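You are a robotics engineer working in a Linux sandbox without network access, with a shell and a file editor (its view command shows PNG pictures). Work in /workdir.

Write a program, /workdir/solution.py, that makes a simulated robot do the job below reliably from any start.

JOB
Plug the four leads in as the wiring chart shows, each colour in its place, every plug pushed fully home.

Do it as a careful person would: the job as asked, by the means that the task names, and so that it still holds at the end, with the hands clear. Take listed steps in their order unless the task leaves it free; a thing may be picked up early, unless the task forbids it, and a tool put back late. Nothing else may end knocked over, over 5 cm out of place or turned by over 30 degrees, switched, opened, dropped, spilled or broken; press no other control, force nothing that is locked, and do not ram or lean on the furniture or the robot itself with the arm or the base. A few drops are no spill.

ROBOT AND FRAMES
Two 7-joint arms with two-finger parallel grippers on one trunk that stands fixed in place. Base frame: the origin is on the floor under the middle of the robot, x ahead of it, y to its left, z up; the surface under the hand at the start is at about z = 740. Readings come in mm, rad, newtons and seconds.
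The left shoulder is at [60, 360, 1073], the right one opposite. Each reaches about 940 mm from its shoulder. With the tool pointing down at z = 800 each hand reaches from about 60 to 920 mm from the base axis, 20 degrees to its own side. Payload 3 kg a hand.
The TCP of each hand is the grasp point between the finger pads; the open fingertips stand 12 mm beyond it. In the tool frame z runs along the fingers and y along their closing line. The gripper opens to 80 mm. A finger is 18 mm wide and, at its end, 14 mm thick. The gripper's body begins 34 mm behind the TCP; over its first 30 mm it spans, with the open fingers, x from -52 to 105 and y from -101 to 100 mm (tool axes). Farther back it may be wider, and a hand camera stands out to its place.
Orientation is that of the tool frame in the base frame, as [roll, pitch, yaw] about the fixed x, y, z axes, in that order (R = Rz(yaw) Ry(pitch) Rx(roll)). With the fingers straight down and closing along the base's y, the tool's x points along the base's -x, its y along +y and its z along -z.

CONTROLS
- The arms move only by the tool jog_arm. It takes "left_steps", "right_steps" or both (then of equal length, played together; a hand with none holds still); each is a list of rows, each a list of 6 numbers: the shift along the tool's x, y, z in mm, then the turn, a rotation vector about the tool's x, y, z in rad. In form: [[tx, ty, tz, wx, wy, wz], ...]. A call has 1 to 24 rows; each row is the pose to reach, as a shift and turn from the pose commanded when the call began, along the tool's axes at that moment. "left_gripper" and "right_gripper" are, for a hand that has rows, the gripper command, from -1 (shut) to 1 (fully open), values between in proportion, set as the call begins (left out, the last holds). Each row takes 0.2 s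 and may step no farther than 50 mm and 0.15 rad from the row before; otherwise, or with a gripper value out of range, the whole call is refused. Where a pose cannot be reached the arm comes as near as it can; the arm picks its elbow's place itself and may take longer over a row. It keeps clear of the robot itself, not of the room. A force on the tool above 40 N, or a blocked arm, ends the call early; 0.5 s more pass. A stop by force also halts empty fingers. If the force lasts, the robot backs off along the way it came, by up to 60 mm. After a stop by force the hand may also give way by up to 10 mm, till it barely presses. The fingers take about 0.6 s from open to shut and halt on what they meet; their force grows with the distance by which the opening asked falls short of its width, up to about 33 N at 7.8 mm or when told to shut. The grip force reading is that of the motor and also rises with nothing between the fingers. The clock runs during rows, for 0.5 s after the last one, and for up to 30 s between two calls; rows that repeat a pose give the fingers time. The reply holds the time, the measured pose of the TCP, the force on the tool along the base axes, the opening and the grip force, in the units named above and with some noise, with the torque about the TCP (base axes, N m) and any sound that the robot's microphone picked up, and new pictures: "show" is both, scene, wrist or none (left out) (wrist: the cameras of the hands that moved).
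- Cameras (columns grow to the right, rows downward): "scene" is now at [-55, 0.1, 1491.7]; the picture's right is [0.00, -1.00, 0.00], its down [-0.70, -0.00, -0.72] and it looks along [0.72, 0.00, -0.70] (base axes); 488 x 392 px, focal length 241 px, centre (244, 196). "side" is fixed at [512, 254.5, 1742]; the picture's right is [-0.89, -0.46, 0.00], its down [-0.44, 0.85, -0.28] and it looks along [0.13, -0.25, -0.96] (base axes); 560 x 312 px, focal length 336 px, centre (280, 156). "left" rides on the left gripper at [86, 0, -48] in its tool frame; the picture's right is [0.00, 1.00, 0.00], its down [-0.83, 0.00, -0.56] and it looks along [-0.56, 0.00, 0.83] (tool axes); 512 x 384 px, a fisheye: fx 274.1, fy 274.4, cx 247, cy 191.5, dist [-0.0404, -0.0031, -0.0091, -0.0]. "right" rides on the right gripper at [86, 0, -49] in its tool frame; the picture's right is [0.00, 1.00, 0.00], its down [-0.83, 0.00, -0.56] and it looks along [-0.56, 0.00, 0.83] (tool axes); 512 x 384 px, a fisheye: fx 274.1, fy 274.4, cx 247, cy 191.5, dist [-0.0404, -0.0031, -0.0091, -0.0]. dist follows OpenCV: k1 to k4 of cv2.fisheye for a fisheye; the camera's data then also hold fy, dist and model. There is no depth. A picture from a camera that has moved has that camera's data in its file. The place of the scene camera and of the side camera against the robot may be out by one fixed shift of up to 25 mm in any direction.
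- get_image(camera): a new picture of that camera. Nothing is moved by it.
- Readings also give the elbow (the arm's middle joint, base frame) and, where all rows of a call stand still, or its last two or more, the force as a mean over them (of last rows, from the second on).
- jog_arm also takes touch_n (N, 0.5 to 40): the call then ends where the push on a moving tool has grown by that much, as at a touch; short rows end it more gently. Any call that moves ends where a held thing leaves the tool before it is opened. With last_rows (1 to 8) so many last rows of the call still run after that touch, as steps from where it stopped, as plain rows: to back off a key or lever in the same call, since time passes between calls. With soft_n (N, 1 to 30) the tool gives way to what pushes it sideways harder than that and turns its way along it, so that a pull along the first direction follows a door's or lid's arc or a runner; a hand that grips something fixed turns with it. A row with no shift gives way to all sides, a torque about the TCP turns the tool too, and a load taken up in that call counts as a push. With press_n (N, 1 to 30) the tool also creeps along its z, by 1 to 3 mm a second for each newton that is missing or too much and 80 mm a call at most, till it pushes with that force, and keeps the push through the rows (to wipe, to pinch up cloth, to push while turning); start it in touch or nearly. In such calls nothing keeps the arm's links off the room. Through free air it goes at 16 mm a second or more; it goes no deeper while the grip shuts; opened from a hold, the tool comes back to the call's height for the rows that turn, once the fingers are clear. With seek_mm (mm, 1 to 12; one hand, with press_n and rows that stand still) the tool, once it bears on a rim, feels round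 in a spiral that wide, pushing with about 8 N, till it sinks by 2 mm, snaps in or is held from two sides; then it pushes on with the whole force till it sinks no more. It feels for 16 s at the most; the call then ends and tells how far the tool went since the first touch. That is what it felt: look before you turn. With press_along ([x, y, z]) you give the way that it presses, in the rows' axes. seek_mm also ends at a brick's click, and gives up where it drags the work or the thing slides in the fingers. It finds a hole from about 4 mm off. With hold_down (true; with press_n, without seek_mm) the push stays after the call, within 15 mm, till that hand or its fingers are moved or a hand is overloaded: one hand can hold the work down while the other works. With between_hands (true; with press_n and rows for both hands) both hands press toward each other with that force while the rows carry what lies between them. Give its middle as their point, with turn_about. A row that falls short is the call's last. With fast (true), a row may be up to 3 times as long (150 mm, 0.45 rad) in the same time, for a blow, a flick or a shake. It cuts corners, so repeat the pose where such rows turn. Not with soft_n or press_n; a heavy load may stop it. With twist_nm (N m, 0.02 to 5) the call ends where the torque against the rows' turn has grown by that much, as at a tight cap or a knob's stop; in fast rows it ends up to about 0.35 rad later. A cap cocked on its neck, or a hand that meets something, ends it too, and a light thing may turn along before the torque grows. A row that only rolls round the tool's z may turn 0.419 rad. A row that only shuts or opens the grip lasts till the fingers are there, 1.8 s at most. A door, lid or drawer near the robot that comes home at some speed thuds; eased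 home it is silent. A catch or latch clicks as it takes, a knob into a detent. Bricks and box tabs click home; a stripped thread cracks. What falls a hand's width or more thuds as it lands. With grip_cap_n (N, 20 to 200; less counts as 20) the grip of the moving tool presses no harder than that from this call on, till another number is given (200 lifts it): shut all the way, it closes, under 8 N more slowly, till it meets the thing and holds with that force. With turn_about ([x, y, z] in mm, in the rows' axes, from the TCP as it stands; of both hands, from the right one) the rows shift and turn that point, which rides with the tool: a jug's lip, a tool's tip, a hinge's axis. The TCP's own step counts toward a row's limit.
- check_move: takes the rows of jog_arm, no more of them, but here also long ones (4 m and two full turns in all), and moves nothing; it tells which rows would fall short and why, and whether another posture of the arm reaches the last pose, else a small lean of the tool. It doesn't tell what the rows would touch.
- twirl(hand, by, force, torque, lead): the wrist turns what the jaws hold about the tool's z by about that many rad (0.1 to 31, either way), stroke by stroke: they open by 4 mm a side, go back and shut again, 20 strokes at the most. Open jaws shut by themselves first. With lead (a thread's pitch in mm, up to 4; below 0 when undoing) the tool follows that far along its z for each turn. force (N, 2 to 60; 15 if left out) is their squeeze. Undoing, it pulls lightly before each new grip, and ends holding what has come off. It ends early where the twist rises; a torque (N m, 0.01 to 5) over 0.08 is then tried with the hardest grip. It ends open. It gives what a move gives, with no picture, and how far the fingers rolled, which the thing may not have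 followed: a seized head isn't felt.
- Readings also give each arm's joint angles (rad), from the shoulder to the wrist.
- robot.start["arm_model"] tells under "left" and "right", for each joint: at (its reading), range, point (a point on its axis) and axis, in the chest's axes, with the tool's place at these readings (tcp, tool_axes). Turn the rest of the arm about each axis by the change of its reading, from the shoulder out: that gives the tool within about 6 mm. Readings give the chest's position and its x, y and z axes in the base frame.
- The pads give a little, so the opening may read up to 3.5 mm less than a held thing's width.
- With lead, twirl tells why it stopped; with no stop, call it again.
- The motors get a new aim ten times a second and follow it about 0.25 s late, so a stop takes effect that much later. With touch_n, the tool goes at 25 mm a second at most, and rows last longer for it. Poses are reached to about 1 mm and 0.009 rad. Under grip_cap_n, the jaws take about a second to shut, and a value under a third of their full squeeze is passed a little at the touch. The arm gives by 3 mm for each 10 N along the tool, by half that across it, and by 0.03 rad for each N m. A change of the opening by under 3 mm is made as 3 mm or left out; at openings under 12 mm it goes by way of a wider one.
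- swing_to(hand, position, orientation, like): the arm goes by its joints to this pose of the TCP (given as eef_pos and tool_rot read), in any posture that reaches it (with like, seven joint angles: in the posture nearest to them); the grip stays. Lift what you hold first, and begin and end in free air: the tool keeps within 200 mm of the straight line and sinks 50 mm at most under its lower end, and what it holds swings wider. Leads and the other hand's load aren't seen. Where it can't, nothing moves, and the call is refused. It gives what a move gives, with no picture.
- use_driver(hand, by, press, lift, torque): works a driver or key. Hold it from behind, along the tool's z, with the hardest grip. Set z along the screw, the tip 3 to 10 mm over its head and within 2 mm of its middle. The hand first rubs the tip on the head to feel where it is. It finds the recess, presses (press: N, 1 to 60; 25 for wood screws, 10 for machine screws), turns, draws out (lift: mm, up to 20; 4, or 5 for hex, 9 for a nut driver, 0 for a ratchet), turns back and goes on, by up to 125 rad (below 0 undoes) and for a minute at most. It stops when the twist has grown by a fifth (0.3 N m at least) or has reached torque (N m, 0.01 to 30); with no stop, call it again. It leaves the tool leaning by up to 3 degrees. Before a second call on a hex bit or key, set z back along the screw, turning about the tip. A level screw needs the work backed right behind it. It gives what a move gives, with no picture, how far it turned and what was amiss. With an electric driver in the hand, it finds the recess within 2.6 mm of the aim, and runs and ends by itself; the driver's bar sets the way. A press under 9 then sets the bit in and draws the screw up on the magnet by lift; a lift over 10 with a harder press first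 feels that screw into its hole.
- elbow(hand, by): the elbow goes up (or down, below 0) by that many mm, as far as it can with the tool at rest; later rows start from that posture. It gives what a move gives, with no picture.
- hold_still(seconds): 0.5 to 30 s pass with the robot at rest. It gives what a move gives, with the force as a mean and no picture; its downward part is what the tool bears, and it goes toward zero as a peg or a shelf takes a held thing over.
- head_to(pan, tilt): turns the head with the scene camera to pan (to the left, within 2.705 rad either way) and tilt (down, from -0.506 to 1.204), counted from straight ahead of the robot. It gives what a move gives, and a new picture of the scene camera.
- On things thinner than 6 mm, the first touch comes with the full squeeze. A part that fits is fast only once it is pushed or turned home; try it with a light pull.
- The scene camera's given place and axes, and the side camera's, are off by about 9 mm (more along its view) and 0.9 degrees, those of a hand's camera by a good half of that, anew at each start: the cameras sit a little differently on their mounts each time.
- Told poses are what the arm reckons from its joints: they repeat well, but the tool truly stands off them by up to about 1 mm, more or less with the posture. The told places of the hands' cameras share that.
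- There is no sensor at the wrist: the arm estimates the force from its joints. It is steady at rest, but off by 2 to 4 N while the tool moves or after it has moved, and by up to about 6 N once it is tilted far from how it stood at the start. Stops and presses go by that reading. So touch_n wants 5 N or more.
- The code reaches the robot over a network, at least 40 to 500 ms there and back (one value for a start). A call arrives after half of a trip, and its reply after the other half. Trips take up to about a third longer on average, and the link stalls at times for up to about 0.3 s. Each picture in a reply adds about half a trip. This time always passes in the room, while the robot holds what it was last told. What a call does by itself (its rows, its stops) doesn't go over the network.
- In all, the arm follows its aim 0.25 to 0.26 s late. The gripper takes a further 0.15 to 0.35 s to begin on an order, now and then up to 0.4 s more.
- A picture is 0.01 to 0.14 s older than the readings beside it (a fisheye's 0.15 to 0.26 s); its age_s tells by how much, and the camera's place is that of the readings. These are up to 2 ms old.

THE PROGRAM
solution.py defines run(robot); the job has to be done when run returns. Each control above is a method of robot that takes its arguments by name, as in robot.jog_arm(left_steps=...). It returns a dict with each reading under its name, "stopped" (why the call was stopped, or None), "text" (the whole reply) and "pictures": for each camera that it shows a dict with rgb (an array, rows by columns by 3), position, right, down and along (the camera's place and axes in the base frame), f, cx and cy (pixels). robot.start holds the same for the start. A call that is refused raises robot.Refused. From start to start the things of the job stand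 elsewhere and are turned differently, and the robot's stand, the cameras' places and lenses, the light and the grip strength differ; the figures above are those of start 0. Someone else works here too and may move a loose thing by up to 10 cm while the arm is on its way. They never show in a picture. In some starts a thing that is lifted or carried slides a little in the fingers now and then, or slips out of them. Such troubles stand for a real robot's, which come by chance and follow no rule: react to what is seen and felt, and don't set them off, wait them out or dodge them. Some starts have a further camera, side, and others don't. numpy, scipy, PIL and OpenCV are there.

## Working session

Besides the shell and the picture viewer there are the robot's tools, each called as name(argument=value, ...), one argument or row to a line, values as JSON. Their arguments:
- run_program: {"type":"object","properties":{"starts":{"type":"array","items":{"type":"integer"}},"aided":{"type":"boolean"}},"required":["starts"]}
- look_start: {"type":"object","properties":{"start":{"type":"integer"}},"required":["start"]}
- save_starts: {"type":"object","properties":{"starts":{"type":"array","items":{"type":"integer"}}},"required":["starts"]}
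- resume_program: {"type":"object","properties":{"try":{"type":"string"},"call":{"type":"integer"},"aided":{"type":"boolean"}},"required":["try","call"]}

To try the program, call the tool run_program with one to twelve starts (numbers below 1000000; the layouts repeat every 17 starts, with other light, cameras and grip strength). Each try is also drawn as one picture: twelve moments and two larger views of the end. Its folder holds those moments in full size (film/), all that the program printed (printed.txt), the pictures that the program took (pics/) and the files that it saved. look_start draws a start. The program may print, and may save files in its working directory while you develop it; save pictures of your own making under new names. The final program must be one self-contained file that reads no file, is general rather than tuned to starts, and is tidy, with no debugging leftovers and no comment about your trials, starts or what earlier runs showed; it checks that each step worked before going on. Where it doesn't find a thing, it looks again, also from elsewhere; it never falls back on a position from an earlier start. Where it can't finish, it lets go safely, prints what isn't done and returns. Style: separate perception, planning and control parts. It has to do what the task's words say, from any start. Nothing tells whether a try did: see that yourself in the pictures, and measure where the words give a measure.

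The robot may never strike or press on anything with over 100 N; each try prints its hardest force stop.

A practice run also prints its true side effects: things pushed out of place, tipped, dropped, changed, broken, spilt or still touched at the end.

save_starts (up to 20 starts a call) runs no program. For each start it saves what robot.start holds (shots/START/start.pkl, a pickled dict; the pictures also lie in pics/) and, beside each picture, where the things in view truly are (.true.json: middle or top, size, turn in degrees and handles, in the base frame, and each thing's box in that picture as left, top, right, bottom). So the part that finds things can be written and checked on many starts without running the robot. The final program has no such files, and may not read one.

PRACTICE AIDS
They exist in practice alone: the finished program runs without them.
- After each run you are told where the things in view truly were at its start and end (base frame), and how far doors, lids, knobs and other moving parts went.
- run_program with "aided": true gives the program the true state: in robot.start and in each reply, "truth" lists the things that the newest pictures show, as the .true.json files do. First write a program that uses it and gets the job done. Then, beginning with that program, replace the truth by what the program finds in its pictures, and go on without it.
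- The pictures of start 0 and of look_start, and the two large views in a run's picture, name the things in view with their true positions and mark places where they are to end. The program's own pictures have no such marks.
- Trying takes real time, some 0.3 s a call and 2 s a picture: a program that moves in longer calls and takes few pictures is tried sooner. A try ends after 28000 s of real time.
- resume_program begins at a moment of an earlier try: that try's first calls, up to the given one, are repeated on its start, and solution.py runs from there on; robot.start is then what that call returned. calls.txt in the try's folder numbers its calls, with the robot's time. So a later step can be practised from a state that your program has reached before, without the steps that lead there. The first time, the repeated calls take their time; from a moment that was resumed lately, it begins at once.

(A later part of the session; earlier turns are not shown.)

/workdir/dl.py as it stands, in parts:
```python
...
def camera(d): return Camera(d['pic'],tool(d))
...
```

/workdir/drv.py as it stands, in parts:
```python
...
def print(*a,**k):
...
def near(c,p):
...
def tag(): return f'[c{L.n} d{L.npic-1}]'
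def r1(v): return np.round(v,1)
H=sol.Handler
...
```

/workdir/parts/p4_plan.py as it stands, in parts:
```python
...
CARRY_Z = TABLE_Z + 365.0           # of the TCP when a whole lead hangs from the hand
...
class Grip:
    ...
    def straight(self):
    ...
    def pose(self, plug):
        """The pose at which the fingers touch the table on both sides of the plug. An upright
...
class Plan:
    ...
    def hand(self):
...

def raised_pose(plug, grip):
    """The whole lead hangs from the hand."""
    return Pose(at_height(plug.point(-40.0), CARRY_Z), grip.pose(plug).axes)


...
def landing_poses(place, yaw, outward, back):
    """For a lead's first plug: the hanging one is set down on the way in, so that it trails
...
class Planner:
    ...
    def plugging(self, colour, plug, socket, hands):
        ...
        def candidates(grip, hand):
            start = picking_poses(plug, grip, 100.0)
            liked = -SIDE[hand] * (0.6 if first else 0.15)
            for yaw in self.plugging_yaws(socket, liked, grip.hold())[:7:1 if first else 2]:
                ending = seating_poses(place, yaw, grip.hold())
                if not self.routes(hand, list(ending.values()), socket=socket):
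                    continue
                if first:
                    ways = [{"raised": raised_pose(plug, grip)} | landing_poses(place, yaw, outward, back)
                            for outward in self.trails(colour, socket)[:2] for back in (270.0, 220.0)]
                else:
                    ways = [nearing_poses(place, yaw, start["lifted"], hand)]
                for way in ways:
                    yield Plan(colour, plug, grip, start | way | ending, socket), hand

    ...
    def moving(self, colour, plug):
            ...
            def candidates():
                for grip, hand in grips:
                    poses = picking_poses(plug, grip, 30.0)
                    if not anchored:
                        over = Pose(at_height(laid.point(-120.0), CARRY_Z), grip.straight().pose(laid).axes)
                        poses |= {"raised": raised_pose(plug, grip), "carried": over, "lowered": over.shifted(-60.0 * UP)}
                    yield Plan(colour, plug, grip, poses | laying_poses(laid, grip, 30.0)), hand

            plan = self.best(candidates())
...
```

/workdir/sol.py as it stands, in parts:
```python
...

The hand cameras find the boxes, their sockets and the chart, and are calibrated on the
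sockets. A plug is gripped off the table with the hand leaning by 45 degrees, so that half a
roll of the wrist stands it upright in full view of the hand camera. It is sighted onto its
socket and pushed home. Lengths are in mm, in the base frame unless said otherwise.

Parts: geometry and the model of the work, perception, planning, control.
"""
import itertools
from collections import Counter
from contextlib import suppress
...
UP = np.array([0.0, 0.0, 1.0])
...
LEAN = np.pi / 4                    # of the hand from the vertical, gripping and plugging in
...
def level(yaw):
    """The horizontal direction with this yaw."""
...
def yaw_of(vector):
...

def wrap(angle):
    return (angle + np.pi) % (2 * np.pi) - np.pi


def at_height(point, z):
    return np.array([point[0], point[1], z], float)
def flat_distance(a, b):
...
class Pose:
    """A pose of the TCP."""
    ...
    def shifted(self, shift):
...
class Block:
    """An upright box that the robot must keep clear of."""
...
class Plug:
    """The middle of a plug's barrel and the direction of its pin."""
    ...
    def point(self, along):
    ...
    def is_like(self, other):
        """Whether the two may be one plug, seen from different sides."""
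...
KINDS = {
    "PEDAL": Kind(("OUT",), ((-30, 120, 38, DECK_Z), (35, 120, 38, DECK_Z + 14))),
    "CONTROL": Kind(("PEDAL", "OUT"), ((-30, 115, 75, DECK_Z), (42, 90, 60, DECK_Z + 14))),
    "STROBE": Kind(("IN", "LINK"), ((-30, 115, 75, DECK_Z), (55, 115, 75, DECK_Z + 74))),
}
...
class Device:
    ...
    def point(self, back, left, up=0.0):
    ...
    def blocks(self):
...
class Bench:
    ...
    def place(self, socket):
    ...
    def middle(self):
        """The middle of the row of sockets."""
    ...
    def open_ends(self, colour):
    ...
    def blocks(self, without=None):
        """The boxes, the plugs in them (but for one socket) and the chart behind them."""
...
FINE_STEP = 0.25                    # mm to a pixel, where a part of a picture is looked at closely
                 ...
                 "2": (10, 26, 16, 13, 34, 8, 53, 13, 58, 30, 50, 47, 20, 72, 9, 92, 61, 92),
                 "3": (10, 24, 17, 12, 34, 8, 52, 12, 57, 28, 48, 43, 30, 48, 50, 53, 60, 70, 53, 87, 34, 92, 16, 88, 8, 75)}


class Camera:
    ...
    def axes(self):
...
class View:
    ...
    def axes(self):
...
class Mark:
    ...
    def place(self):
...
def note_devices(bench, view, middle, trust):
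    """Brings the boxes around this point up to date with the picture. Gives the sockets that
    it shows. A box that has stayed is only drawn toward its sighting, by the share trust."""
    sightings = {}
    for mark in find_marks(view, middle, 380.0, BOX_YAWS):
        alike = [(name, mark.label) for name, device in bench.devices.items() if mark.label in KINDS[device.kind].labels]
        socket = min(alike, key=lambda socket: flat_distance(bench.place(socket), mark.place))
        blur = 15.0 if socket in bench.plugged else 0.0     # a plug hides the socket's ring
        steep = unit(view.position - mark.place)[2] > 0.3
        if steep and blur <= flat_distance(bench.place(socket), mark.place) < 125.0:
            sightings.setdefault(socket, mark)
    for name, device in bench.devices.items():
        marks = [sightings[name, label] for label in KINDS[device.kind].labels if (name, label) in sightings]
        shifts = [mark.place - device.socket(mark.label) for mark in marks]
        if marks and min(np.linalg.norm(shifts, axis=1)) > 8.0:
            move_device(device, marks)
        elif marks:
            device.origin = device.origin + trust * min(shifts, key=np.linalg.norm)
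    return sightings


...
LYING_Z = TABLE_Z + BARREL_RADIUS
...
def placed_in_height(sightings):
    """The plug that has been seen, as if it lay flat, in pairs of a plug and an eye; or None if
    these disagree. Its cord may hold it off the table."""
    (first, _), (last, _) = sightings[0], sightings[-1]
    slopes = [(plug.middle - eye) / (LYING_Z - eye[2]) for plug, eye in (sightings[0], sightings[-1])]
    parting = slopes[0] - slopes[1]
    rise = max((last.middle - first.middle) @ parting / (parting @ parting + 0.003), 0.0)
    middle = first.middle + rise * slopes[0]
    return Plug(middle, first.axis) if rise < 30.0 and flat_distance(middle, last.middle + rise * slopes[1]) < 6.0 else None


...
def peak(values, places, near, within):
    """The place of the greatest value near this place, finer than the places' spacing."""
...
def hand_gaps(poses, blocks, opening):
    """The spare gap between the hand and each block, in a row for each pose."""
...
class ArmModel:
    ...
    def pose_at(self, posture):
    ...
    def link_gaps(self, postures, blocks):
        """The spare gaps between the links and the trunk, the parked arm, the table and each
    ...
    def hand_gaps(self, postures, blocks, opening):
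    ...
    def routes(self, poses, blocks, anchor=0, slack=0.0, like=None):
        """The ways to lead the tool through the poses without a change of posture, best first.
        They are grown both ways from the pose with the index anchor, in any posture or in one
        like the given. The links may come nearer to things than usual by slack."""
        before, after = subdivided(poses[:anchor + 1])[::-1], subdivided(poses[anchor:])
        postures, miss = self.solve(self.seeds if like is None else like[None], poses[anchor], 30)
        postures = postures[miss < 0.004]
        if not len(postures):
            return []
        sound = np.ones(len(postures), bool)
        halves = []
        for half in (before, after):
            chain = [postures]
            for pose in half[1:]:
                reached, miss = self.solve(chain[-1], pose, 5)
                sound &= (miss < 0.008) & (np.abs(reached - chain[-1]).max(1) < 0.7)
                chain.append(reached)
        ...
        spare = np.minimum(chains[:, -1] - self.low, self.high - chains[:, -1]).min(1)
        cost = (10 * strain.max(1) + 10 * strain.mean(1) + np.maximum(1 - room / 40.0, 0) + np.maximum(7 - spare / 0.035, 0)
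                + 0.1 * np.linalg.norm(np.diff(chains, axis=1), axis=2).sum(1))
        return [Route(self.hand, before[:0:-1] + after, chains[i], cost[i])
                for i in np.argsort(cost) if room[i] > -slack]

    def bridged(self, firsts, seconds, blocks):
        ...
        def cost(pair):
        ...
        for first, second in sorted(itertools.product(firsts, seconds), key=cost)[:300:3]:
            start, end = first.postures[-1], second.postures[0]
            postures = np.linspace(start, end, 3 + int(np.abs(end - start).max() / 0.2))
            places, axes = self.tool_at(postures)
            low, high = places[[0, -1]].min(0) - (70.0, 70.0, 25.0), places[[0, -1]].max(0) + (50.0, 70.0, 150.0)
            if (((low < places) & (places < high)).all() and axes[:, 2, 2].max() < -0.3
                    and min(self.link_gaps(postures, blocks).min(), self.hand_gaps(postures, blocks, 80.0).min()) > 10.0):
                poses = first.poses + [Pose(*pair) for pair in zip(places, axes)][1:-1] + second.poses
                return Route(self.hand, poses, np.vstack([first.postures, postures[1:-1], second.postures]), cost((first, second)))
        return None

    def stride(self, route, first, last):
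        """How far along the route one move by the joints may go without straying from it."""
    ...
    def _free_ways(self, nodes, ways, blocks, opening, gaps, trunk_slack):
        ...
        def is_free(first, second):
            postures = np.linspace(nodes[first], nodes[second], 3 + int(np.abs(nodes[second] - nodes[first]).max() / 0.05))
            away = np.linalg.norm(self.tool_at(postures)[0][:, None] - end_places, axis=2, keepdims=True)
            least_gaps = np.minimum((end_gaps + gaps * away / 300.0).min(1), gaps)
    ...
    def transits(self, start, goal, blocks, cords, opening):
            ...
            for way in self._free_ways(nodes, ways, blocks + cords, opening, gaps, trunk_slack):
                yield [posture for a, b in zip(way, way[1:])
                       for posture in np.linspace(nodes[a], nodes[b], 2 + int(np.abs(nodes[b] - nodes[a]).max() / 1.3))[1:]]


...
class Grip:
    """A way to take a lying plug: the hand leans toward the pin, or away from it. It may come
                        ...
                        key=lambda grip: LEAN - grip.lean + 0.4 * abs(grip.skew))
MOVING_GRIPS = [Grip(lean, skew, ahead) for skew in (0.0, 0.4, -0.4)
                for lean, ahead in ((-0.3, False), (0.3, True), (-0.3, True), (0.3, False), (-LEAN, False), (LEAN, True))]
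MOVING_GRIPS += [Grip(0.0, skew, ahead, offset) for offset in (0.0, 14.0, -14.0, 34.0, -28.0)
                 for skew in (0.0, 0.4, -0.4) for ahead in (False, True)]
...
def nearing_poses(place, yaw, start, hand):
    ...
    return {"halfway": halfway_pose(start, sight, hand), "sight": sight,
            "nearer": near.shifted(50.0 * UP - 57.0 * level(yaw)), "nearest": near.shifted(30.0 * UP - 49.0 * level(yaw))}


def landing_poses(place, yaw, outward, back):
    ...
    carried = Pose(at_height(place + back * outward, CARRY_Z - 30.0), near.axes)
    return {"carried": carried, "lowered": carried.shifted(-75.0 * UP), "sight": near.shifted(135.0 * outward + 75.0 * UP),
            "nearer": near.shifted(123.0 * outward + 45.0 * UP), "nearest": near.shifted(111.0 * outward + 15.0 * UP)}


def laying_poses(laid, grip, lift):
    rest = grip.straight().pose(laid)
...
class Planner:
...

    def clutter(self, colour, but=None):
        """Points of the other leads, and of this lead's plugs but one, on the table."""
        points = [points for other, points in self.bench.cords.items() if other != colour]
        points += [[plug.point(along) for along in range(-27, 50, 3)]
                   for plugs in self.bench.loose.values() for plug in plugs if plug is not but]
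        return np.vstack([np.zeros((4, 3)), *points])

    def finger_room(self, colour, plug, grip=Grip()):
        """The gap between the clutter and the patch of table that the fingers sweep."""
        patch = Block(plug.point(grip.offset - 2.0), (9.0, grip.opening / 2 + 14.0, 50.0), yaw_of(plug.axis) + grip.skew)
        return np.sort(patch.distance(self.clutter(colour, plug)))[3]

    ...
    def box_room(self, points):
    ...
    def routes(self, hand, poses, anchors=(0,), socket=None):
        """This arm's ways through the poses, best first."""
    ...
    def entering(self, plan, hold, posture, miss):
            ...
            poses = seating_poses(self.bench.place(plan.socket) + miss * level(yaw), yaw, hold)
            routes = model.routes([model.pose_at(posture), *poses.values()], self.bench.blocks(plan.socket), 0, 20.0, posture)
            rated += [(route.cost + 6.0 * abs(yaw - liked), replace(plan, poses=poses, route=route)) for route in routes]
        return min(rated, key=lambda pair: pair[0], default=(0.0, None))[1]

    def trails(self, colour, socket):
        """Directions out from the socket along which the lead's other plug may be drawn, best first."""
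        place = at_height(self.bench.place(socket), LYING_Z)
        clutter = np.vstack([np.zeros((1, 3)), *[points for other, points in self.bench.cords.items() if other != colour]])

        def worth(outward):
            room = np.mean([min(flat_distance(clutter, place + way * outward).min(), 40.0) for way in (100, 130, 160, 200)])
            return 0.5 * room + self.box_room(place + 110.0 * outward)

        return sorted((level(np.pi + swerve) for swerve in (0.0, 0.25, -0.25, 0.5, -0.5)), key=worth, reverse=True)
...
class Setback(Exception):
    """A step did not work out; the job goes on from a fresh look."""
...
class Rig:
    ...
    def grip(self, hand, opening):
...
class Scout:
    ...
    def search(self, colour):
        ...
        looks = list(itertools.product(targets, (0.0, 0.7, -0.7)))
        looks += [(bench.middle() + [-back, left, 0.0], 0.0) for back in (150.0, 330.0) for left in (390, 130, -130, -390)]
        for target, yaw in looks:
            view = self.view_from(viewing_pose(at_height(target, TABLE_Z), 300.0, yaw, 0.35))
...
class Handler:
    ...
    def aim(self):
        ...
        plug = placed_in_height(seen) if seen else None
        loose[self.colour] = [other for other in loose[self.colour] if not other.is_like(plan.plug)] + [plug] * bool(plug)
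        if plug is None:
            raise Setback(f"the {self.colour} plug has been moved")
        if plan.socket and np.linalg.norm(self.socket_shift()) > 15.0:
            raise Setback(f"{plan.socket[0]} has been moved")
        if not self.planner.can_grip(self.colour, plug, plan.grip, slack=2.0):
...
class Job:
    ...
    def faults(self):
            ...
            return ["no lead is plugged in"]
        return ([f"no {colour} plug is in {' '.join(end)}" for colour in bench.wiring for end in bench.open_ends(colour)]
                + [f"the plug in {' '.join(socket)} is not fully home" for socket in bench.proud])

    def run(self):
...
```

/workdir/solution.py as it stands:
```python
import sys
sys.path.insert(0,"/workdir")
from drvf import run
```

View /workdir/v/a.png

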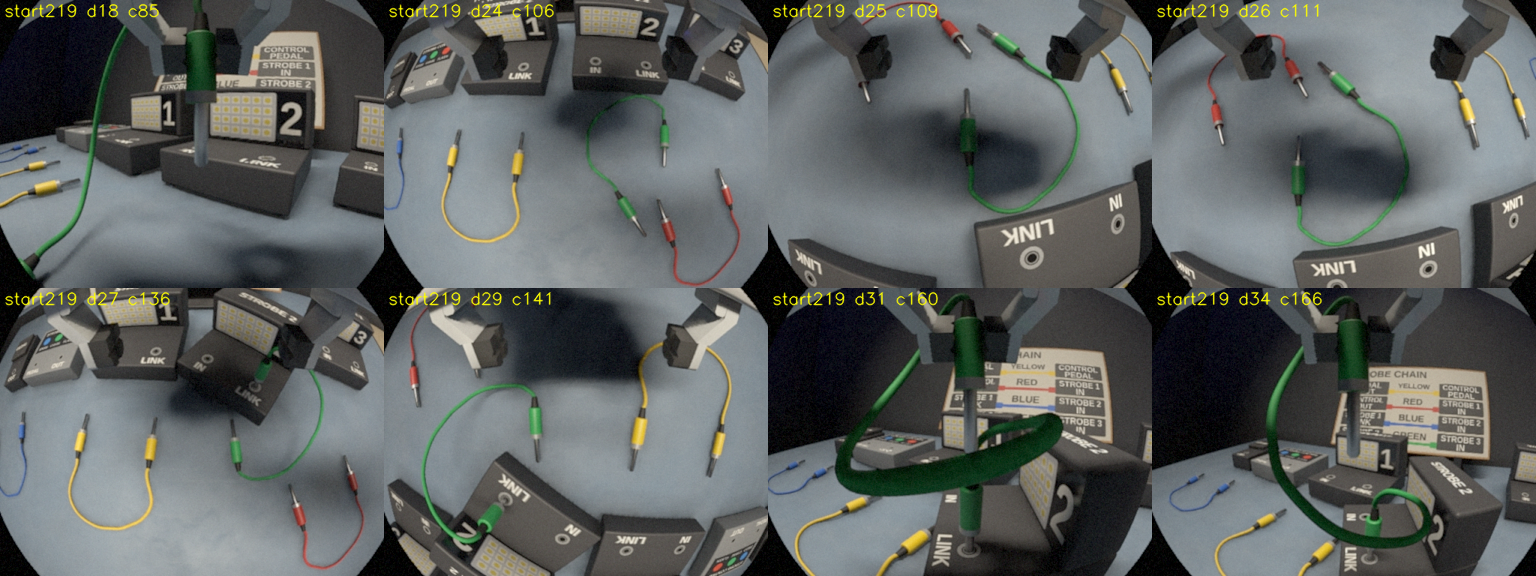

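```bash
cd /workdir && cat > ed.py <<'E'
def sub(p,*pairs):
    s=open(p).read()
    for a,b in pairs:
        assert s.count(a)==1,(p,a,s.count(a))
        s=s.replace(a,b)
    open(p,'w').write(s)
E
python3 - <<'E'
from ed import sub
sub('parts/p4_plan.py',
('''def raised_pose(plug, grip):
    """The whole lead hangs from the hand."""
    return Pose(at_height(plug.point(-40.0), CARRY_Z), grip.pose(plug).axes)
''','''def raised_pose(plug, grip, row):
    """The whole lead hangs from the hand, with its free end well before the row of sockets."""
    back = max(plug.point(-120.0)[0] - row[0] + 160.0, 0.0)
    return Pose(at_height(plug.point(-40.0) - back * level(0.0), CARRY_Z), grip.pose(plug).axes)
'''),
('''                    ways = [{"raised": raised_pose(plug, grip)} | landing_poses(place, yaw, outward, back)
''','''                    raised = raised_pose(plug, grip, self.bench.middle())
                    ways = [{"raised": raised} | landing_poses(place, yaw, outward, back)
'''),
('''                        over = Pose(at_height(laid.point(-120.0), CARRY_Z), grip.straight().pose(laid).axes)
                        poses |= {"raised": raised_pose(plug, grip), "carried": over, "lowered": over.shifted(-60.0 * UP)}
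''','''                        over = Pose(at_height(laid.point(-120.0), CARRY_Z), grip.straight().pose(laid).axes)
                        poses |= {"raised": raised_pose(plug, grip, self.bench.middle()),
                                  "carried": over, "lowered": over.shifted(-60.0 * UP)}
'''))
E
cat parts/p2b_sockets.py | sed -n 1,112p; cat parts/p2d_hold.py parts/p2e_chart.py
```

```text
def plane_grid(middle, up, right, height, width, step):
    """Points in rows and columns, as a picture of this plane would have them."""
    rows = np.arange(-round(height / 2 / step), round(height / 2 / step) + 1) * step
    columns = np.arange(-round(width / 2 / step), round(width / 2 / step) + 1) * step
    return middle - rows[:, None, None] * up + columns[None, :, None] * right


def level_grid(middle, yaw, height, width, step):
    return plane_grid(middle, level(yaw), level(yaw - np.pi / 2), height, width, step)


def blurred(image, sigma):
    return cv2.GaussianBlur(image, (0, 0), sigma)


def disc(size):
    return cv2.getStructuringElement(cv2.MORPH_ELLIPSE, (size, size))


def likeness(image, pattern):
    """The normalised correlation with the pattern, at each place of the pattern's middle."""
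    rows, columns = (size // 2 for size in pattern.shape)
    scores = np.nan_to_num(cv2.matchTemplate(image, pattern, cv2.TM_CCOEFF_NORMED))
    return np.pad(scores, ((rows, rows), (columns, columns)))


@cache
def lettering(text, height, width):
    """Bold white capitals, or a digit, that fill a picture of this size."""
    sheet = np.zeros((200, 130 * len(text)), np.uint8)
    left = 20
    for letter in text:
        if letter in DIGIT_STROKES:
            cv2.polylines(sheet, [np.reshape(DIGIT_STROKES[letter], (-1, 2)) + (left, 50)], False, 255, 17, cv2.LINE_AA)
        else:
            cv2.putText(sheet, letter, (left, 150), cv2.FONT_HERSHEY_SIMPLEX, 4.0, 255, 19, cv2.LINE_AA)
        left += cv2.getTextSize(letter, cv2.FONT_HERSHEY_SIMPLEX, 4.0, 1)[0][0] + 6
    x, y, w, h = cv2.boundingRect(sheet)
    return cv2.resize(sheet[y:y + h, x:x + w], (width, height), interpolation=cv2.INTER_AREA) / np.float32(255)


# ---- Sockets and boxes

LABEL_SIZES = {"IN": (11.5, 16.0), "LINK": (11.5, 36.5), "OUT": (11.3, 32.0), "PEDAL": (9.7, 44.5)}
BOX_YAWS = np.radians(np.arange(-42, 43, 7))
LABEL_OFFSET = 18.5                 # a label's middle lies so far in front of its socket
MARK_OFFSET = 8.0                   # and the middle of the pattern of both so far


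@dataclass
class Mark:
    """A socket, with its label, as one picture shows it."""
    label: str
    view: View
    pixel: np.ndarray
    yaw: float
    score: float

    @property
    def place(self):
        return self.view.on_level(self.pixel, DECK_Z)


def ring_pattern(grid, ring):
    radius = np.linalg.norm(grid, axis=-1)
    return np.interp(radius, [3.0, 4.0, 5.2, 5.8, 8.2, 8.8], [-0.9, -0.3, 0.2 * ring, ring, ring, 0.0]).astype(np.float32)


def detail(image, step):
    """The image without its noise and without its shadows' slow changes."""
    return blurred(image, 0.7 / step) - blurred(image, 5.0 / step)


@cache
def mark_pattern(label, step):
    fine = step / 5
    grid = level_grid(-MARK_OFFSET * level(0.0), 0.0, 60.0, 70.0, fine)
    pattern = ring_pattern(grid, 0.15 if label == "PEDAL" else 0.6)
    height, width = (round(size / fine) for size in LABEL_SIZES[label])
    top = (len(pattern) - height) // 2 + round((LABEL_OFFSET - MARK_OFFSET) / fine)
    left = (pattern.shape[1] - width) // 2
    pattern[top:top + height, left:left + width] = lettering(label, height, width)
    pattern = detail(blurred(pattern, 0.8 / fine), fine)
    rows, columns = (size // 2 + 5 * np.arange(-round(half / step), round(half / step) + 1)
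                     for size, half in zip(pattern.shape, (20.0, 26.0)))
    return pattern[np.ix_(rows, columns)]


def centre_ring(view, place):
    """The pixel of the middle of the socket near this place."""
    step = 0.25
    grid = level_grid(place, 0.0, 27.0, 27.0, step)
    image = view.sample(view.grey, grid)
    offsets = level_grid(np.zeros(3), 0.0, 20.0, 20.0, step)
    patterns = [blurred(ring_pattern(offsets, ring), 0.9 / step) for ring in (0.1, 0.7)]
    scores = max((likeness(image - blurred(image, 8.0 / step), pattern) for pattern in patterns), key=np.max)
    return view.project(grid[np.unravel_index(scores.argmax(), scores.shape)]), scores.max()


def find_marks(view, middle, size, yaws, least=0.69):
    """The sockets that the picture shows within a square of this size."""
    step = 1.25
    found = []
    for yaw in yaws:
        grid = level_grid(at_height(middle, DECK_Z), yaw, size, size, step)
        image = detail(view.sample(view.grey, grid), step)
        shown = cv2.blur(view.sample(view.clear, grid), (33, 33)) > 0.9
        for label in LABEL_SIZES:
            scores = likeness(image, mark_pattern(label, step)) * shown
            peaks = (scores > least) & (scores == cv2.dilate(scores, np.ones((9, 9), np.uint8)))


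# ---- The plug in the hand

def peak(values, places, near, within):
    """The place of the greatest value near this place, finer than the places' spacing."""
    fine = np.arange(near - within, near + within, 0.02)
    return fine[np.argmax(CubicSpline(places, values)(fine))]


def barrel_end(views, colour, grids, along, near):
    """Where the barrel's colour ends toward the pin, and the grids' column of its middle; or
    None if no barrel is there. The grids run along the plug in steps of FINE_STEP."""
    image = np.mean([view.sample(view.rgb.astype(np.float32), grid) for view, grid in zip(views, grids)], 0)
    hue = (image[..., ::2] - image[..., 1:2]) @ np.array(COLOURS[colour], np.float32)
    hue = cv2.morphologyEx(hue, cv2.MORPH_CLOSE, np.ones((1, 21), np.uint8))      # over the shine
    body = cv2.blur(hue, (round(13.0 / FINE_STEP) | 1, round(9.0 / FINE_STEP) | 1))
    column = body[np.abs(along - near + 8.0) < 8.0].mean(0).argmax()
    rim = peak(-gaussian_filter1d(hue[:, max(column - 18, 0):column + 19].mean(1), 0.4 / FINE_STEP, order=1), along, near, 11.0)
    behind = (along > rim - 12.0) & (along < rim - 2.0)
    shade = np.mean([view.sample(tint(view, colour), grid[behind]) for view, grid in zip(views, grids)], 0)
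    if shade[:, max(column - 22, 0):column + 23].mean() < 0.2:
        return None
    return rim, body[np.abs(along - rim + 6.0) < 1.0].mean(0).argmax()


def edge_directions(view, grid):
    """The picture's edges as complex numbers, whose angle is twice that of the edge's normal."""
    logs = blurred(np.log(view.sample(view.rgb.astype(np.float32), grid) + 12.0), 0.3 / FINE_STEP)
    down, right = np.gradient(logs, FINE_STEP, axis=(0, 1))
    return ((right + 1j * down) ** 2).sum(2) / ((right ** 2 + down ** 2).sum(2) + 0.002) ** 0.8


@cache
def tip_pattern():
    """The edge directions of a pin's round end, and against them those of a pin that goes on."""
    radius = 2.8
    down, right = np.mgrid[-32:33, -20:21] * FINE_STEP
    outward = right + 1j * np.maximum(down + radius, 0.0)
    outline = np.exp(-((np.abs(outward) - radius) / 0.5) ** 2 + 2j * np.angle(outward))
    sides = np.exp(-((np.abs(right) - radius) / 0.5) ** 2)
    pattern = np.where(down < -radius, 0.3, 1.0) * outline - 0.3 * sides * (down > 0)
    return pattern / np.abs(pattern).sum()


def pin_ends(views, colour, expected):
    """Where the two ends of collar and pin seem to lie along the plug that is expected in the
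    tool frame, from pictures with different things behind it; or None."""
    grid = plane_grid(expected.point(30.0), -expected.axis, np.array([0.0, 1.0, 0.0]), 84.0, 32.0, FINE_STEP)
    along, grids = (grid[:, 0] - expected.middle) @ expected.axis, [view.tool.to_base(grid) for view in views]
    found = barrel_end(views, colour, grids, along, BARREL_HALF)
    if found is None:
        return None
    rim, column = found
    edges = np.mean([edge_directions(view, grid) for view, grid in zip(views, grids)], 0)
    scores = cv2.filter2D(edges.real, -1, tip_pattern().real) + cv2.filter2D(edges.imag, -1, tip_pattern().imag)
    scores = scores[:, max(column - 5, 0):column + 6].max(1)
    tip = peak(scores, along, rim + 34.5, 7.0)
    on_pin = np.abs(along - rim - 22.0) < 8.0
    shade = np.mean([view.sample(tint(view, colour), grid[on_pin]) for view, grid in zip(views, grids)], 0)
    is_cord = shade[:, max(column - 12, 0):column + 13].max(1).mean() > 0.5
    return np.array([rim, tip]) if np.interp(tip, along, scores) > 0.12 and not is_cord else None


def seeming_ends(plug, expected, eye):
    """What pin_ends gives for this plug, seen from this eye."""
    def facing(axis):
        return np.array([axis[2], 0.0, -axis[0]])
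    rays = np.array([plug.point(along) + radius * facing(plug.axis) - eye
                     for along, radius in ((BARREL_HALF, BARREL_RADIUS), (PIN_END, PIN_RADIUS))])
    reach = (expected.middle - eye) @ facing(expected.axis) / (rays @ facing(expected.axis))
    return (eye + rays * reach[:, None] - expected.middle) @ expected.axis


def gauge_camera(view, colour, hold):
    """Learns from a plug that is gripped, and still lies flat, how long its pin looks."""
    seen = pin_ends([view], colour, hold)
    if seen is not None:
        excess = np.diff(seen - seeming_ends(hold, hold, view.camera.position))[0]
        if abs(excess) < 2.5:
            view.camera.pin_excess.append(excess)


def held_plug(views, colour, expected):
    """The plug in the tool frame, or None. It may have slid and turned between the fingers;
    the length that its pin seems to have tells how far that has come toward the camera."""
    seen, camera = pin_ends(views, colour, expected), views[0].camera
    if seen is None:
        return None
    seen[1] -= np.median(camera.pin_excess or [0.0])

    def moved(slide, turn):
        axis = rotation([0.0, turn, 0.0]) @ expected.axis
        return Plug(expected.point(GRIP_PLACE) + (slide - GRIP_PLACE) * axis, axis)

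    def misfit(unknowns):
        error = seeming_ends(moved(*unknowns), expected, camera.position) - seen
        return [error[0], error[1] - error[0], unknowns[1] * 1.5]

    return moved(*least_squares(misfit, np.zeros(2)).x)


def standing_height(view, colour, place):
    """How far the plug of this colour in the socket at this place stands above home, or None.
    Both ends of the barrel count, since a cord may hang before one of them."""
    step, sight = 0.5, place - view.position
    grid = plane_grid(place + 35.0 * UP, UP, level(yaw_of(sight) - np.pi / 2), 110.0, 20.0, step)
    bulge = -BARREL_RADIUS * sight[2] / np.linalg.norm(sight[:2])       # of its lower rim, seen from above
    inner, outer = round((2 * BARREL_HALF + bulge) / step) | 1, round(5.0 / step)
    pattern = np.r_[np.full(outer, -0.25 / outer), np.full(inner, 1.0 / inner), np.full(outer, -0.25 / outer)]
    scores = cv2.sepFilter2D(view.sample(tint(view, colour), grid), -1, np.full(19, 1 / 19), pattern).max(1)
    heights = grid[:, 0, 2] + bulge / 2 - SEATED_Z
    best = np.argmax(scores * (heights > -6.0) * (heights < PIN_DEPTH + 2.0))
    return heights[best] if scores[best] > 0.3 else None


def seated_height(bench, view, socket):
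    """The standing_height of the plug in this socket. If it doesn't seem to be home, the box is
    looked for by its label with such a plug behind it, and is noted in its new place."""
    colour, place = bench.colour_of(socket), bench.place(socket)
    height = standing_height(view, colour, place)
    if height is None or height > PROUD:
        for mark in find_marks(view, place, 300.0, BOX_YAWS, least=0.55):
            if mark.label == socket[1] and flat_distance(mark.place, place) > 8.0:
                there = standing_height(view, colour, mark.place)
                if there is not None and there < (height or np.inf):
                    move_device(bench.devices[socket[0]], [mark])
                    return there
    return height


# ---- The strobes' numbers and the wiring chart

WORD_WIDTHS = {"IN": 1.4, "LINK": 3.3, "OUT": 3.0, "PEDAL": 4.85, "CONTROL": 7.1, "STROBE": 6.0,
               "1": 0.68, "2": 0.68, "3": 0.68}     # in letter heights
NUMBERS = ("1", "2", "3")
CHART_UP, CHART_RIGHT = unit([0.45, 0.0, 0.9]), level(-np.pi / 2)
BAR_LENGTH = 150.0                  # of a row's coloured bar, which joins two dark fields


def word_score(view, word, middle, up, right, heights, play):
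    """How well this word, in light letters, fits near this place on a plane."""
    blank = 18 if word == "IN" else 4       # at its ends; these letters are also within LINK
    pattern = blurred(np.pad(lettering(word, 20, round(20 * WORD_WIDTHS[word])), ((4, 4), (blank, blank))), 1.2)
    scores = []
    for height in heights:
        step = height / 20.0
        size = np.array(pattern.shape) * step + 2 * np.array(play)
        image = view.sample(view.grey, plane_grid(middle, up, right, *size, step))
        scores.append(cv2.matchTemplate(np.exp(image), pattern, cv2.TM_CCOEFF_NORMED).max())
    return max(scores)


def device_name(views, device):
    """The name of a box, as on the chart. A strobe has its number on the front of its head."""
    if device.kind != "STROBE":
        return device.kind
    place, right = device.point(57.0, -49.0, 37.0), level(device.yaw - np.pi / 2)
    scores = [[word_score(view, number, place, UP, right, [38.0], (7.0, 7.0)) for number in NUMBERS]
              for view in views if unit(place - view.position) @ level(device.yaw) > 0.3]
    best = np.max([[0.0] * len(NUMBERS), *scores], 0)
    return f"STROBE {NUMBERS[best.argmax()]}" if best.max() > 0.75 else "STROBE"


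def chart_bars(view, middle):
    """The middles of the coloured bars on the chart, which is sought around this point."""
    step = 1.5
    grid = plane_grid(middle, CHART_UP, CHART_RIGHT, 340.0, 900.0, step)
    down, across = np.abs(np.mgrid[-10:11, -80:81]) * step
    bars = {}
    for colour in COLOURS:
        shade, fits = view.sample(tint(view, colour), grid), []
        for scale in np.arange(0.85, 1.16, 0.02):
            half = scale * BAR_LENGTH / 2
            pattern = np.clip(half - across, 0, step) * (down < np.where(across > half - 16.0, 6.0, 3.0))
            scores = likeness(shade, blurred(pattern.astype(np.float32), 1.0)) * (cv2.blur(shade, (91, 3)) > 0.25)
            fits.append((scores.max(), scale, grid[np.unravel_index(scores.argmax(), scores.shape)]))
        score, scale, place = max(fits, key=lambda fit: fit[0])
        if score > 0.7:
            bars[colour] = view.position + (place - view.position) / scale
    return bars


def chart_field(view, middle):
    """The socket that the chart's field with its lower line here names, or None."""
    def best(words, place, play, least):
        scores = [word_score(view, word, place, CHART_UP, CHART_RIGHT, (15.0, 16.2, 17.5), play) for word in words]
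        return words[int(np.argmax(scores))] if max(scores) > least else None

    upper = middle + 21.0 * CHART_UP
    kind = best(list(KINDS), upper, (5.0, 15.0), 0.4)
    label = kind and best(KINDS[kind].labels, middle, (5.0, 6.0), 0.5)
    if label and kind == "STROBE":
        number = best(NUMBERS, upper + 51.0 * CHART_RIGHT, (4.0, 4.0), 0.5)
        return number and (f"{kind} {number}", label)
    return label and (kind, label)


def chart_fields(view, bars):
    """The sockets named in those fields, by (colour, side), that are near enough to be read."""
    places = {(colour, side): bar + side * 139.0 * CHART_RIGHT for colour, bar in bars.items() for side in (-1, 1)}
    return {key: socket for key, place in places.items()
            if np.linalg.norm(place - view.position) < 430.0 and (socket := chart_field(view, place))}
```

```bash
cd /workdir && python3 build.py && cat build.py && awk 'length>120{print FILENAME":"FNR": "length}' parts/*.py; python3 - <<'E'
import ast,re,collections
src=open('sol.py').read(); t=ast.parse(src)
names=collections.Counter(re.findall(r'[A-Za-z_]\w*',src))
defs=set()
for n in ast.walk(t):
    if isinstance(n,(ast.FunctionDef,ast.ClassDef)): defs.add(n.name)
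    elif isinstance(n,ast.Name) and isinstance(n.ctx,ast.Store): defs.add(n.id)
    elif isinstance(n,ast.Attribute) and isinstance(n.ctx,ast.Store): defs.add(n.attr)
    elif isinstance(n,(ast.Import,ast.ImportFrom)): defs|={a.asname or a.name for a in n.names}
print([d for d in defs if names[d]<2])
for f in ast.walk(t):
    if isinstance(f,ast.FunctionDef):
        st={n.id for n in ast.walk(f) if isinstance(n,ast.Name) and isinstance(n.ctx,ast.Store)}|{a.arg for a in f.args.args}
        ld={n.id for n in ast.walk(f) if isinstance(n,ast.Name) and isinstance(n.ctx,ast.Load)}
        u=st-ld-{'_','self'}
        if u: print(f.name,u)
print(len(src.split('\n')))
E
grep -n -B3 -A1 "^# ====" sol.py | head -60
```

```text
import glob,sys
src=''.join(open(f).read() for f in sorted(glob.glob('/workdir/parts/p*.py')))
open('/workdir/sol.py','w').write(src)
if len(sys.argv)>1: open('/workdir/solution.py','w').write(src)
parts/p2_see.py:10: 125
parts/p2b_sockets.py:68: 122
parts/p2b_sockets.py:184: 121
parts/p2c_leads.py:113: 124
parts/p2d_hold.py:19: 128
parts/p3_arm.py:182: 124
parts/p3_arm.py:199: 122
parts/p3_arm.py:201: 131
parts/p3_arm.py:233: 123
parts/p3_arm.py:252: 124
parts/p4_plan.py:48: 122
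parts/p4_plan.py:109: 122
parts/p4_plan.py:117: 123
parts/p4_plan.py:148: 121
parts/p4_plan.py:225: 126
parts/p4_plan.py:226: 121
parts/p4_plan.py:232: 123
parts/p4_plan.py:235: 124
parts/p4_plan.py:335: 125
parts/p6_scout.py:104: 123
parts/p7_job.py:68: 122
parts/p7_job.py:296: 121
['wrap']
2046
20-from scipy.optimize import least_squares
21-from scipy.spatial.transform import Rotation
22-
23:# ======================================================================================
24-# Geometry and the model of the work
25:# ======================================================================================
26-
--
224-        return [Block(self.seated(socket).middle, (30.0, 50.0, 130.0)) for socket in self.plugged]
225-
226-
227:# ======================================================================================
228-# Perception
229:# ======================================================================================
230-
--
830-    return {key: socket for key, place in places.items()
831-            if np.linalg.norm(place - view.position) < 430.0 and (socket := chart_field(view, place))}
832-
833:# ======================================================================================
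834-# Planning
835:# ======================================================================================
836-
--
1445-        return best
1446-
1447-
1448:# ======================================================================================
1449-# Control
1450:# ======================================================================================
1451-
```

```bash
cd /workdir && python3 - <<'E'
from ed import sub
sub('parts/p1_base.py',
('''The hand cameras find the boxes, their sockets and the chart, and are calibrated on the
sockets. A plug is gripped off the table with the hand leaning by 45 degrees, so that half a
roll of the wrist stands it upright in full view of the hand camera. It is sighted onto its
socket and pushed home. Lengths are in mm, in the base frame unless said otherwise.

Parts: geometry and the model of the work, perception, planning, control.
''','''The hand cameras find the boxes, their sockets and the chart, and are calibrated on the
sockets. A plug is gripped off the table with the hand leaning by up to 45 degrees, so that
half a roll of the wrist stands it upright in full view of the hand camera. It is sighted
onto its socket and pushed until it is heard to snap in. A plug that lies badly is first laid
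elsewhere. At the end, all plugs are looked over.

Parts: geometry and the model of the work, perception, planning, control.
Lengths are in mm, in the base frame unless said otherwise.
'''),
('''def wrap(angle):
    return (angle + np.pi) % (2 * np.pi) - np.pi


''',''))
sub('parts/p2_see.py',
('''                 "3": (10, 24, 17, 12, 34, 8, 52, 12, 57, 28, 48, 43, 30, 48, 50, 53, 60, 70, 53, 87, 34, 92, 16, 88, 8, 75)}''',
'''                 "3": (10, 24, 17, 12, 34, 8, 52, 12, 57, 28, 48, 43, 30, 48,
                       50, 53, 60, 70, 53, 87, 34, 92, 16, 88, 8, 75)}'''))
sub('parts/p2b_sockets.py',
('''    radius = np.linalg.norm(grid, axis=-1)
    return np.interp(radius, [3.0, 4.0, 5.2, 5.8, 8.2, 8.8], [-0.9, -0.3, 0.2 * ring, ring, ring, 0.0]).astype(np.float32)
''','''    """A dark hole in a ring of this brightness."""
    radii, shades = [3.0, 4.0, 5.2, 5.8, 8.2, 8.8], [-0.9, -0.3, 0.2 * ring, ring, ring, 0.0]
    return np.interp(np.linalg.norm(grid, axis=-1), radii, shades).astype(np.float32)
'''),
('''        alike = [(name, mark.label) for name, device in bench.devices.items() if mark.label in KINDS[device.kind].labels]
''','''        alike = [(name, mark.label) for name, device in bench.devices.items()
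                 if mark.label in KINDS[device.kind].labels]
'''))
sub('parts/p2c_leads.py',
('''    return Plug(middle, first.axis) if rise < 30.0 and flat_distance(middle, last.middle + rise * slopes[1]) < 6.0 else None
''','''    agreed = rise < 30.0 and flat_distance(middle, last.middle + rise * slopes[1]) < 6.0
    return Plug(middle, first.axis) if agreed else None
'''))
sub('parts/p2d_hold.py',
('''    rim = peak(-gaussian_filter1d(hue[:, max(column - 18, 0):column + 19].mean(1), 0.4 / FINE_STEP, order=1), along, near, 11.0)
''','''    profile = hue[:, max(column - 18, 0):column + 19].mean(1)
    rim = peak(-gaussian_filter1d(profile, 0.4 / FINE_STEP, order=1), along, near, 11.0)
'''))
sub('parts/p3_arm.py',
('''
# ======================================================================================
# Planning''','''

# ======================================================================================
# Planning'''),
('''        cost = (10 * strain.max(1) + 10 * strain.mean(1) + np.maximum(1 - room / 40.0, 0) + np.maximum(7 - spare / 0.035, 0)
                + 0.1''','''        cost = (10 * strain.max(1) + 10 * strain.mean(1)
                + np.maximum(1 - room / 40.0, 0) + np.maximum(7 - spare / 0.035, 0)
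                + 0.1'''),
('''            if (((low < places) & (places < high)).all() and axes[:, 2, 2].max() < -0.3
                    and min(self.link_gaps(postures, blocks).min(), self.hand_gaps(postures, blocks, 80.0).min()) > 10.0):
                poses = first.poses + [Pose(*pair) for pair in zip(places, axes)][1:-1] + second.poses
                return Route(self.hand, poses, np.vstack([first.postures, postures[1:-1], second.postures]), cost((first, second)))
''','''            if (((low < places) & (places < high)).all() and axes[:, 2, 2].max() < -0.3
                    and self.link_gaps(postures, blocks).min() > 10.0
                    and self.hand_gaps(postures, blocks, 80.0).min() > 10.0):
                poses = first.poses + [Pose(*pair) for pair in zip(places, axes)][1:-1] + second.poses
                postures = np.vstack([first.postures, postures[1:-1], second.postures])
                return Route(self.hand, poses, postures, cost((first, second)))
'''),
('''            start, end = first.postures[-1], second.postures[0]
            postures = np.linspace(start, end, 3 + int(np.abs(end - start).max() / 0.2))
''','''            postures = sweep(first.postures[-1], second.postures[0], 0.2, 3)
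'''),
('''            postures = np.linspace(nodes[first], nodes[second], 3 + int(np.abs(nodes[second] - nodes[first]).max() / 0.05))
''','''            postures = sweep(nodes[first], nodes[second], 0.05, 3)
'''),
('''                yield [posture for a, b in zip(way, way[1:])
                       for posture in np.linspace(nodes[a], nodes[b], 2 + int(np.abs(nodes[b] - nodes[a]).max() / 1.3))[1:]]
''','''                yield [posture for a, b in zip(way, way[1:]) for posture in sweep(nodes[a], nodes[b], 1.3, 2)[1:]]
'''),
('''@dataclass
class Route:''','''def sweep(start, end, step, least):
    """At least so many postures from start to end, no farther apart than step in any joint."""
    return np.linspace(start, end, least + int(np.abs(end - start).max() / step))


@dataclass
class Route:'''))
sub('parts/p4_plan.py',
('''MOVING_GRIPS = [Grip(lean, skew, ahead) for skew in (0.0, 0.4, -0.4)
                for lean, ahead in ((-0.3, False), (0.3, True), (-0.3, True), (0.3, False), (-LEAN, False), (LEAN, True))]
''','''MOVING_GRIPS = [Grip(lean, skew, ahead) for skew in (0.0, 0.4, -0.4) for lean, ahead in
                ((-0.3, False), (0.3, True), (-0.3, True), (0.3, False), (-LEAN, False), (LEAN, True))]
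'''),
('''            "nearer": near.shifted(50.0 * UP - 57.0 * level(yaw)), "nearest": near.shifted(30.0 * UP - 49.0 * level(yaw))}
''','''            "nearer": near.shifted(50.0 * UP - 57.0 * level(yaw)),
            "nearest": near.shifted(30.0 * UP - 49.0 * level(yaw))}
'''),
('''    return {"carried": carried, "lowered": carried.shifted(-75.0 * UP), "sight": near.shifted(135.0 * outward + 75.0 * UP),
            "nearer": near.shifted(123.0 * outward + 45.0 * UP), "nearest": near.shifted(111.0 * outward + 15.0 * UP)}
''','''    return {"carried": carried, "lowered": carried.shifted(-75.0 * UP),
            "sight": near.shifted(135.0 * outward + 75.0 * UP),
            "nearer": near.shifted(123.0 * outward + 45.0 * UP),
            "nearest": near.shifted(111.0 * outward + 15.0 * UP)}
'''),
('''    def clutter(self, colour, but=None):
        """Points of the other leads, and of this lead's plugs but one, on the table."""
        points = [points for other, points in self.bench.cords.items() if other != colour]
        points += [[plug.point(along) for along in range(-27, 50, 3)]
                   for plugs in self.bench.loose.values() for plug in plugs if plug is not but]
        return np.vstack([np.zeros((4, 3)), *points])
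''','''    def other_cords(self, colour):
        """Points of the other leads on the table, after a few far from it, so that there are always some."""
        return np.vstack([np.zeros((4, 3)), *[points for other, points in self.bench.cords.items() if other != colour]])

    def clutter(self, colour, but):
        """Points of the other leads, and of this lead's plugs but one, on the table."""
        points = [[plug.point(along) for along in range(-27, 50, 3)]
                  for plugs in self.bench.loose.values() for plug in plugs if plug is not but]
        return np.vstack([self.other_cords(colour), *points])
'''),
('''        patch = Block(plug.point(grip.offset - 2.0), (9.0, grip.opening / 2 + 14.0, 50.0), yaw_of(plug.axis) + grip.skew)
''','''        half = (9.0, grip.opening / 2 + 14.0, 50.0)
        patch = Block(plug.point(grip.offset - 2.0), half, yaw_of(plug.axis) + grip.skew)
'''),
('''            routes = model.routes([model.pose_at(posture), *poses.values()], self.bench.blocks(plan.socket), 0, 20.0, posture)
            rated += [(route.cost + 6.0 * abs(yaw - liked), replace(plan, poses=poses, route=route)) for route in routes]
''','''            way = [model.pose_at(posture), *poses.values()]
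            rated += [(route.cost + 6.0 * abs(yaw - liked), replace(plan, poses=poses, route=route))
                      for route in model.routes(way, self.bench.blocks(plan.socket), slack=20.0, like=posture)]
'''),
('''        place = at_height(self.bench.place(socket), LYING_Z)
        clutter = np.vstack([np.zeros((1, 3)), *[points for other, points in self.bench.cords.items() if other != colour]])

        def worth(outward):
            room = np.mean([min(flat_distance(clutter, place + way * outward).min(), 40.0) for way in (100, 130, 160, 200)])
            return 0.5 * room + self.box_room(place + 110.0 * outward)
''','''        place, cords = at_height(self.bench.place(socket), LYING_Z), self.other_cords(colour)

        def worth(outward):
            rooms = [min(flat_distance(cords, place + way * outward).min(), 40.0) for way in (100, 130, 160, 200)]
            return 0.5 * np.mean(rooms) + self.box_room(place + 110.0 * outward)
'''),
('''            points = [points for other, points in self.bench.cords.items() if other != colour]
            return len(self.bench.open_ends(colour)), (flat_distance(np.vstack([np.zeros(3), *points]), front) < 130.0).sum()
''','''            return len(self.bench.open_ends(colour)), (flat_distance(self.other_cords(colour), front) < 130.0).sum()
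'''))
sub('parts/p6_scout.py',
('''        looks += [(bench.middle() + [-back, left, 0.0], 0.0) for back in (150.0, 330.0) for left in (390, 130, -130, -390)]
''','''        looks += [(bench.middle() + [-back, left, 0.0], 0.0) for back in (150, 330) for left in (390, 130, -130, -390)]
'''))
sub('parts/p7_job.py',
('''        loose[self.colour] = [other for other in loose[self.colour] if not other.is_like(plan.plug)] + [plug] * bool(plug)
        if plug is None:
            raise Setback(f"the {self.colour} plug has been moved")
''','''        loose[self.colour] = [other for other in loose[self.colour] if not other.is_like(plan.plug)]
        if plug is None:
            raise Setback(f"the {self.colour} plug is not where it was")
        loose[self.colour].append(plug)
'''),
('''        return ([f"no {colour} plug is in {' '.join(end)}" for colour in bench.wiring for end in bench.open_ends(colour)]
                + [f"the plug in {' '.join(socket)} is not fully home" for socket in bench.proud])
''','''        empty = [(colour, socket) for colour in bench.wiring for socket in bench.open_ends(colour)]
        return ([f"no {colour} plug is in {' '.join(socket)}" for colour, socket in empty]
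                + [f"the plug in {' '.join(socket)} is not fully home" for socket in bench.proud])
'''))
sub('drv.py',('def r1(v)','def wrap(a): return (a+np.pi)%(2*np.pi)-np.pi\ndef r1(v)'))
E
python3 build.py; awk 'length>120{print FILENAME":"FNR": "length}' parts/*.py; grep -n "wrap" *.py | grep -v "^sol\|^drv" | head; python3 t_p2.py | grep -v "^[0-9]" | tail -3; python3 t_tr3.py 026_start209 | tail -1;  grep -n -i "trial\|start [0-9]\|run [0-9]\|debug\|truth\|open(" sol.py
```

```text
dev.py:1:"""dev helpers: logging wrapper around the robot"""
ev_leads.py:41:                    if f: errs.append((r,n,c,dist,(f[0].middle-p.middle)@p.axis,np.cross(p.axis,f[0].middle-p.middle)[2],np.degrees(wrap(yaw_of(f[0].axis)-yaw_of(p.axis))),p.axis[2]))
exb.py:22:            print('B',tag(),plan.socket,'twist',j.planner.TWIST,'curl',curl,'yaw %.2f'%(yaw_of(plan.poses['seat'].axes[:,2])-dev.yaw),'trail %.2f'%wrap(yaw_of(plan.poses['low'].position-plan.poses['hover'].position)-np.pi-dev.yaw),
exb.py:23:              'centre',((np.array(t['centre'])-at_height(pl,740))@R).round(),'dir %.0f'%np.degrees(wrap(2*(yaw_of(q.axis)-dev.yaw))/2),'tilt',t['tilt'],'room %.0f'%j.planner.box_room(at_height(t['centre'],760)))
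t_leads.py:27:                R.append((s,n,np.linalg.norm(p.middle-v.position),e@q.axis,e@np.cross(UP,q.axis),np.degrees(wrap(yaw_of(p.axis)-yaw_of(q.axis))),p.sureness,p.thick,p.whole,list(COLOURS).index(c)))
tt.py:6:    print(f"d{n} c{p['call']}",np.round(p['state'][p['cam']+'_eef_pos']),[([int(v) for v in t['centre']],int(wrap(np.radians(t['yaw']+90))*57.3),t['tilt']) for t in p['truth'] or [] if t['name']==c+' plug'],[[[int(v) for v in k] for k in t['corners']] for t in p['truth'] or [] if t['name']==c+' lead'] if '-c' in sys.argv else '')
(Grip(lean=0.0, skew=-0.4, camera_ahead=False, offset=34.0), 'right', None) 0.9149560928344727 71
(Grip(lean=0.0, skew=0.0, camera_ahead=False, offset=34.0), 'right', None) 0.8777472972869873 71
(Grip(lean=0.0, skew=-0.4, camera_ahead=False, offset=14.0), 'right', None) 1.0367016792297363 71
Counter({1: 31, 3: 4, 2: 2}) [1.53 3.36 5.33]
```

```bash
cd /workdir && echo "def wrap(a): return (a+np.pi)%(2*np.pi)-np.pi" >> dl.py && python3 build.py x && cp -r parts parts_028 && head -c 600 solution.py && python3 -c "
import solution
print([(17*(1800+137*k)+k,k) for k in range(17)])"
```

```text
"""Plug four jack leads into a chain of strobes, as the wiring chart shows.

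The hand cameras find the boxes, their sockets and the chart, and are calibrated on the
sockets. A plug is gripped off the table with the hand leaning by up to 45 degrees, so that
half a roll of the wrist stands it upright in full view of the hand camera. It is sighted
onto its socket and pushed until it is heard to snap in. A plug that lies badly is first laid
elsewhere. At the end, all plugs are looked over.

Parts: geometry and the model of the work, perception, planning, control.
Lengths are in mm, in the base fra[(30600, 0), (32930, 1), (35260, 2), (37590, 3), (39920, 4), (42250, 5), (44580, 6), (46910, 7), (49240, 8), (51570, 9), (53900, 10), (56230, 11), (58560, 12), (60890, 13), (63220, 14), (65550, 15), (67880, 16)]
```

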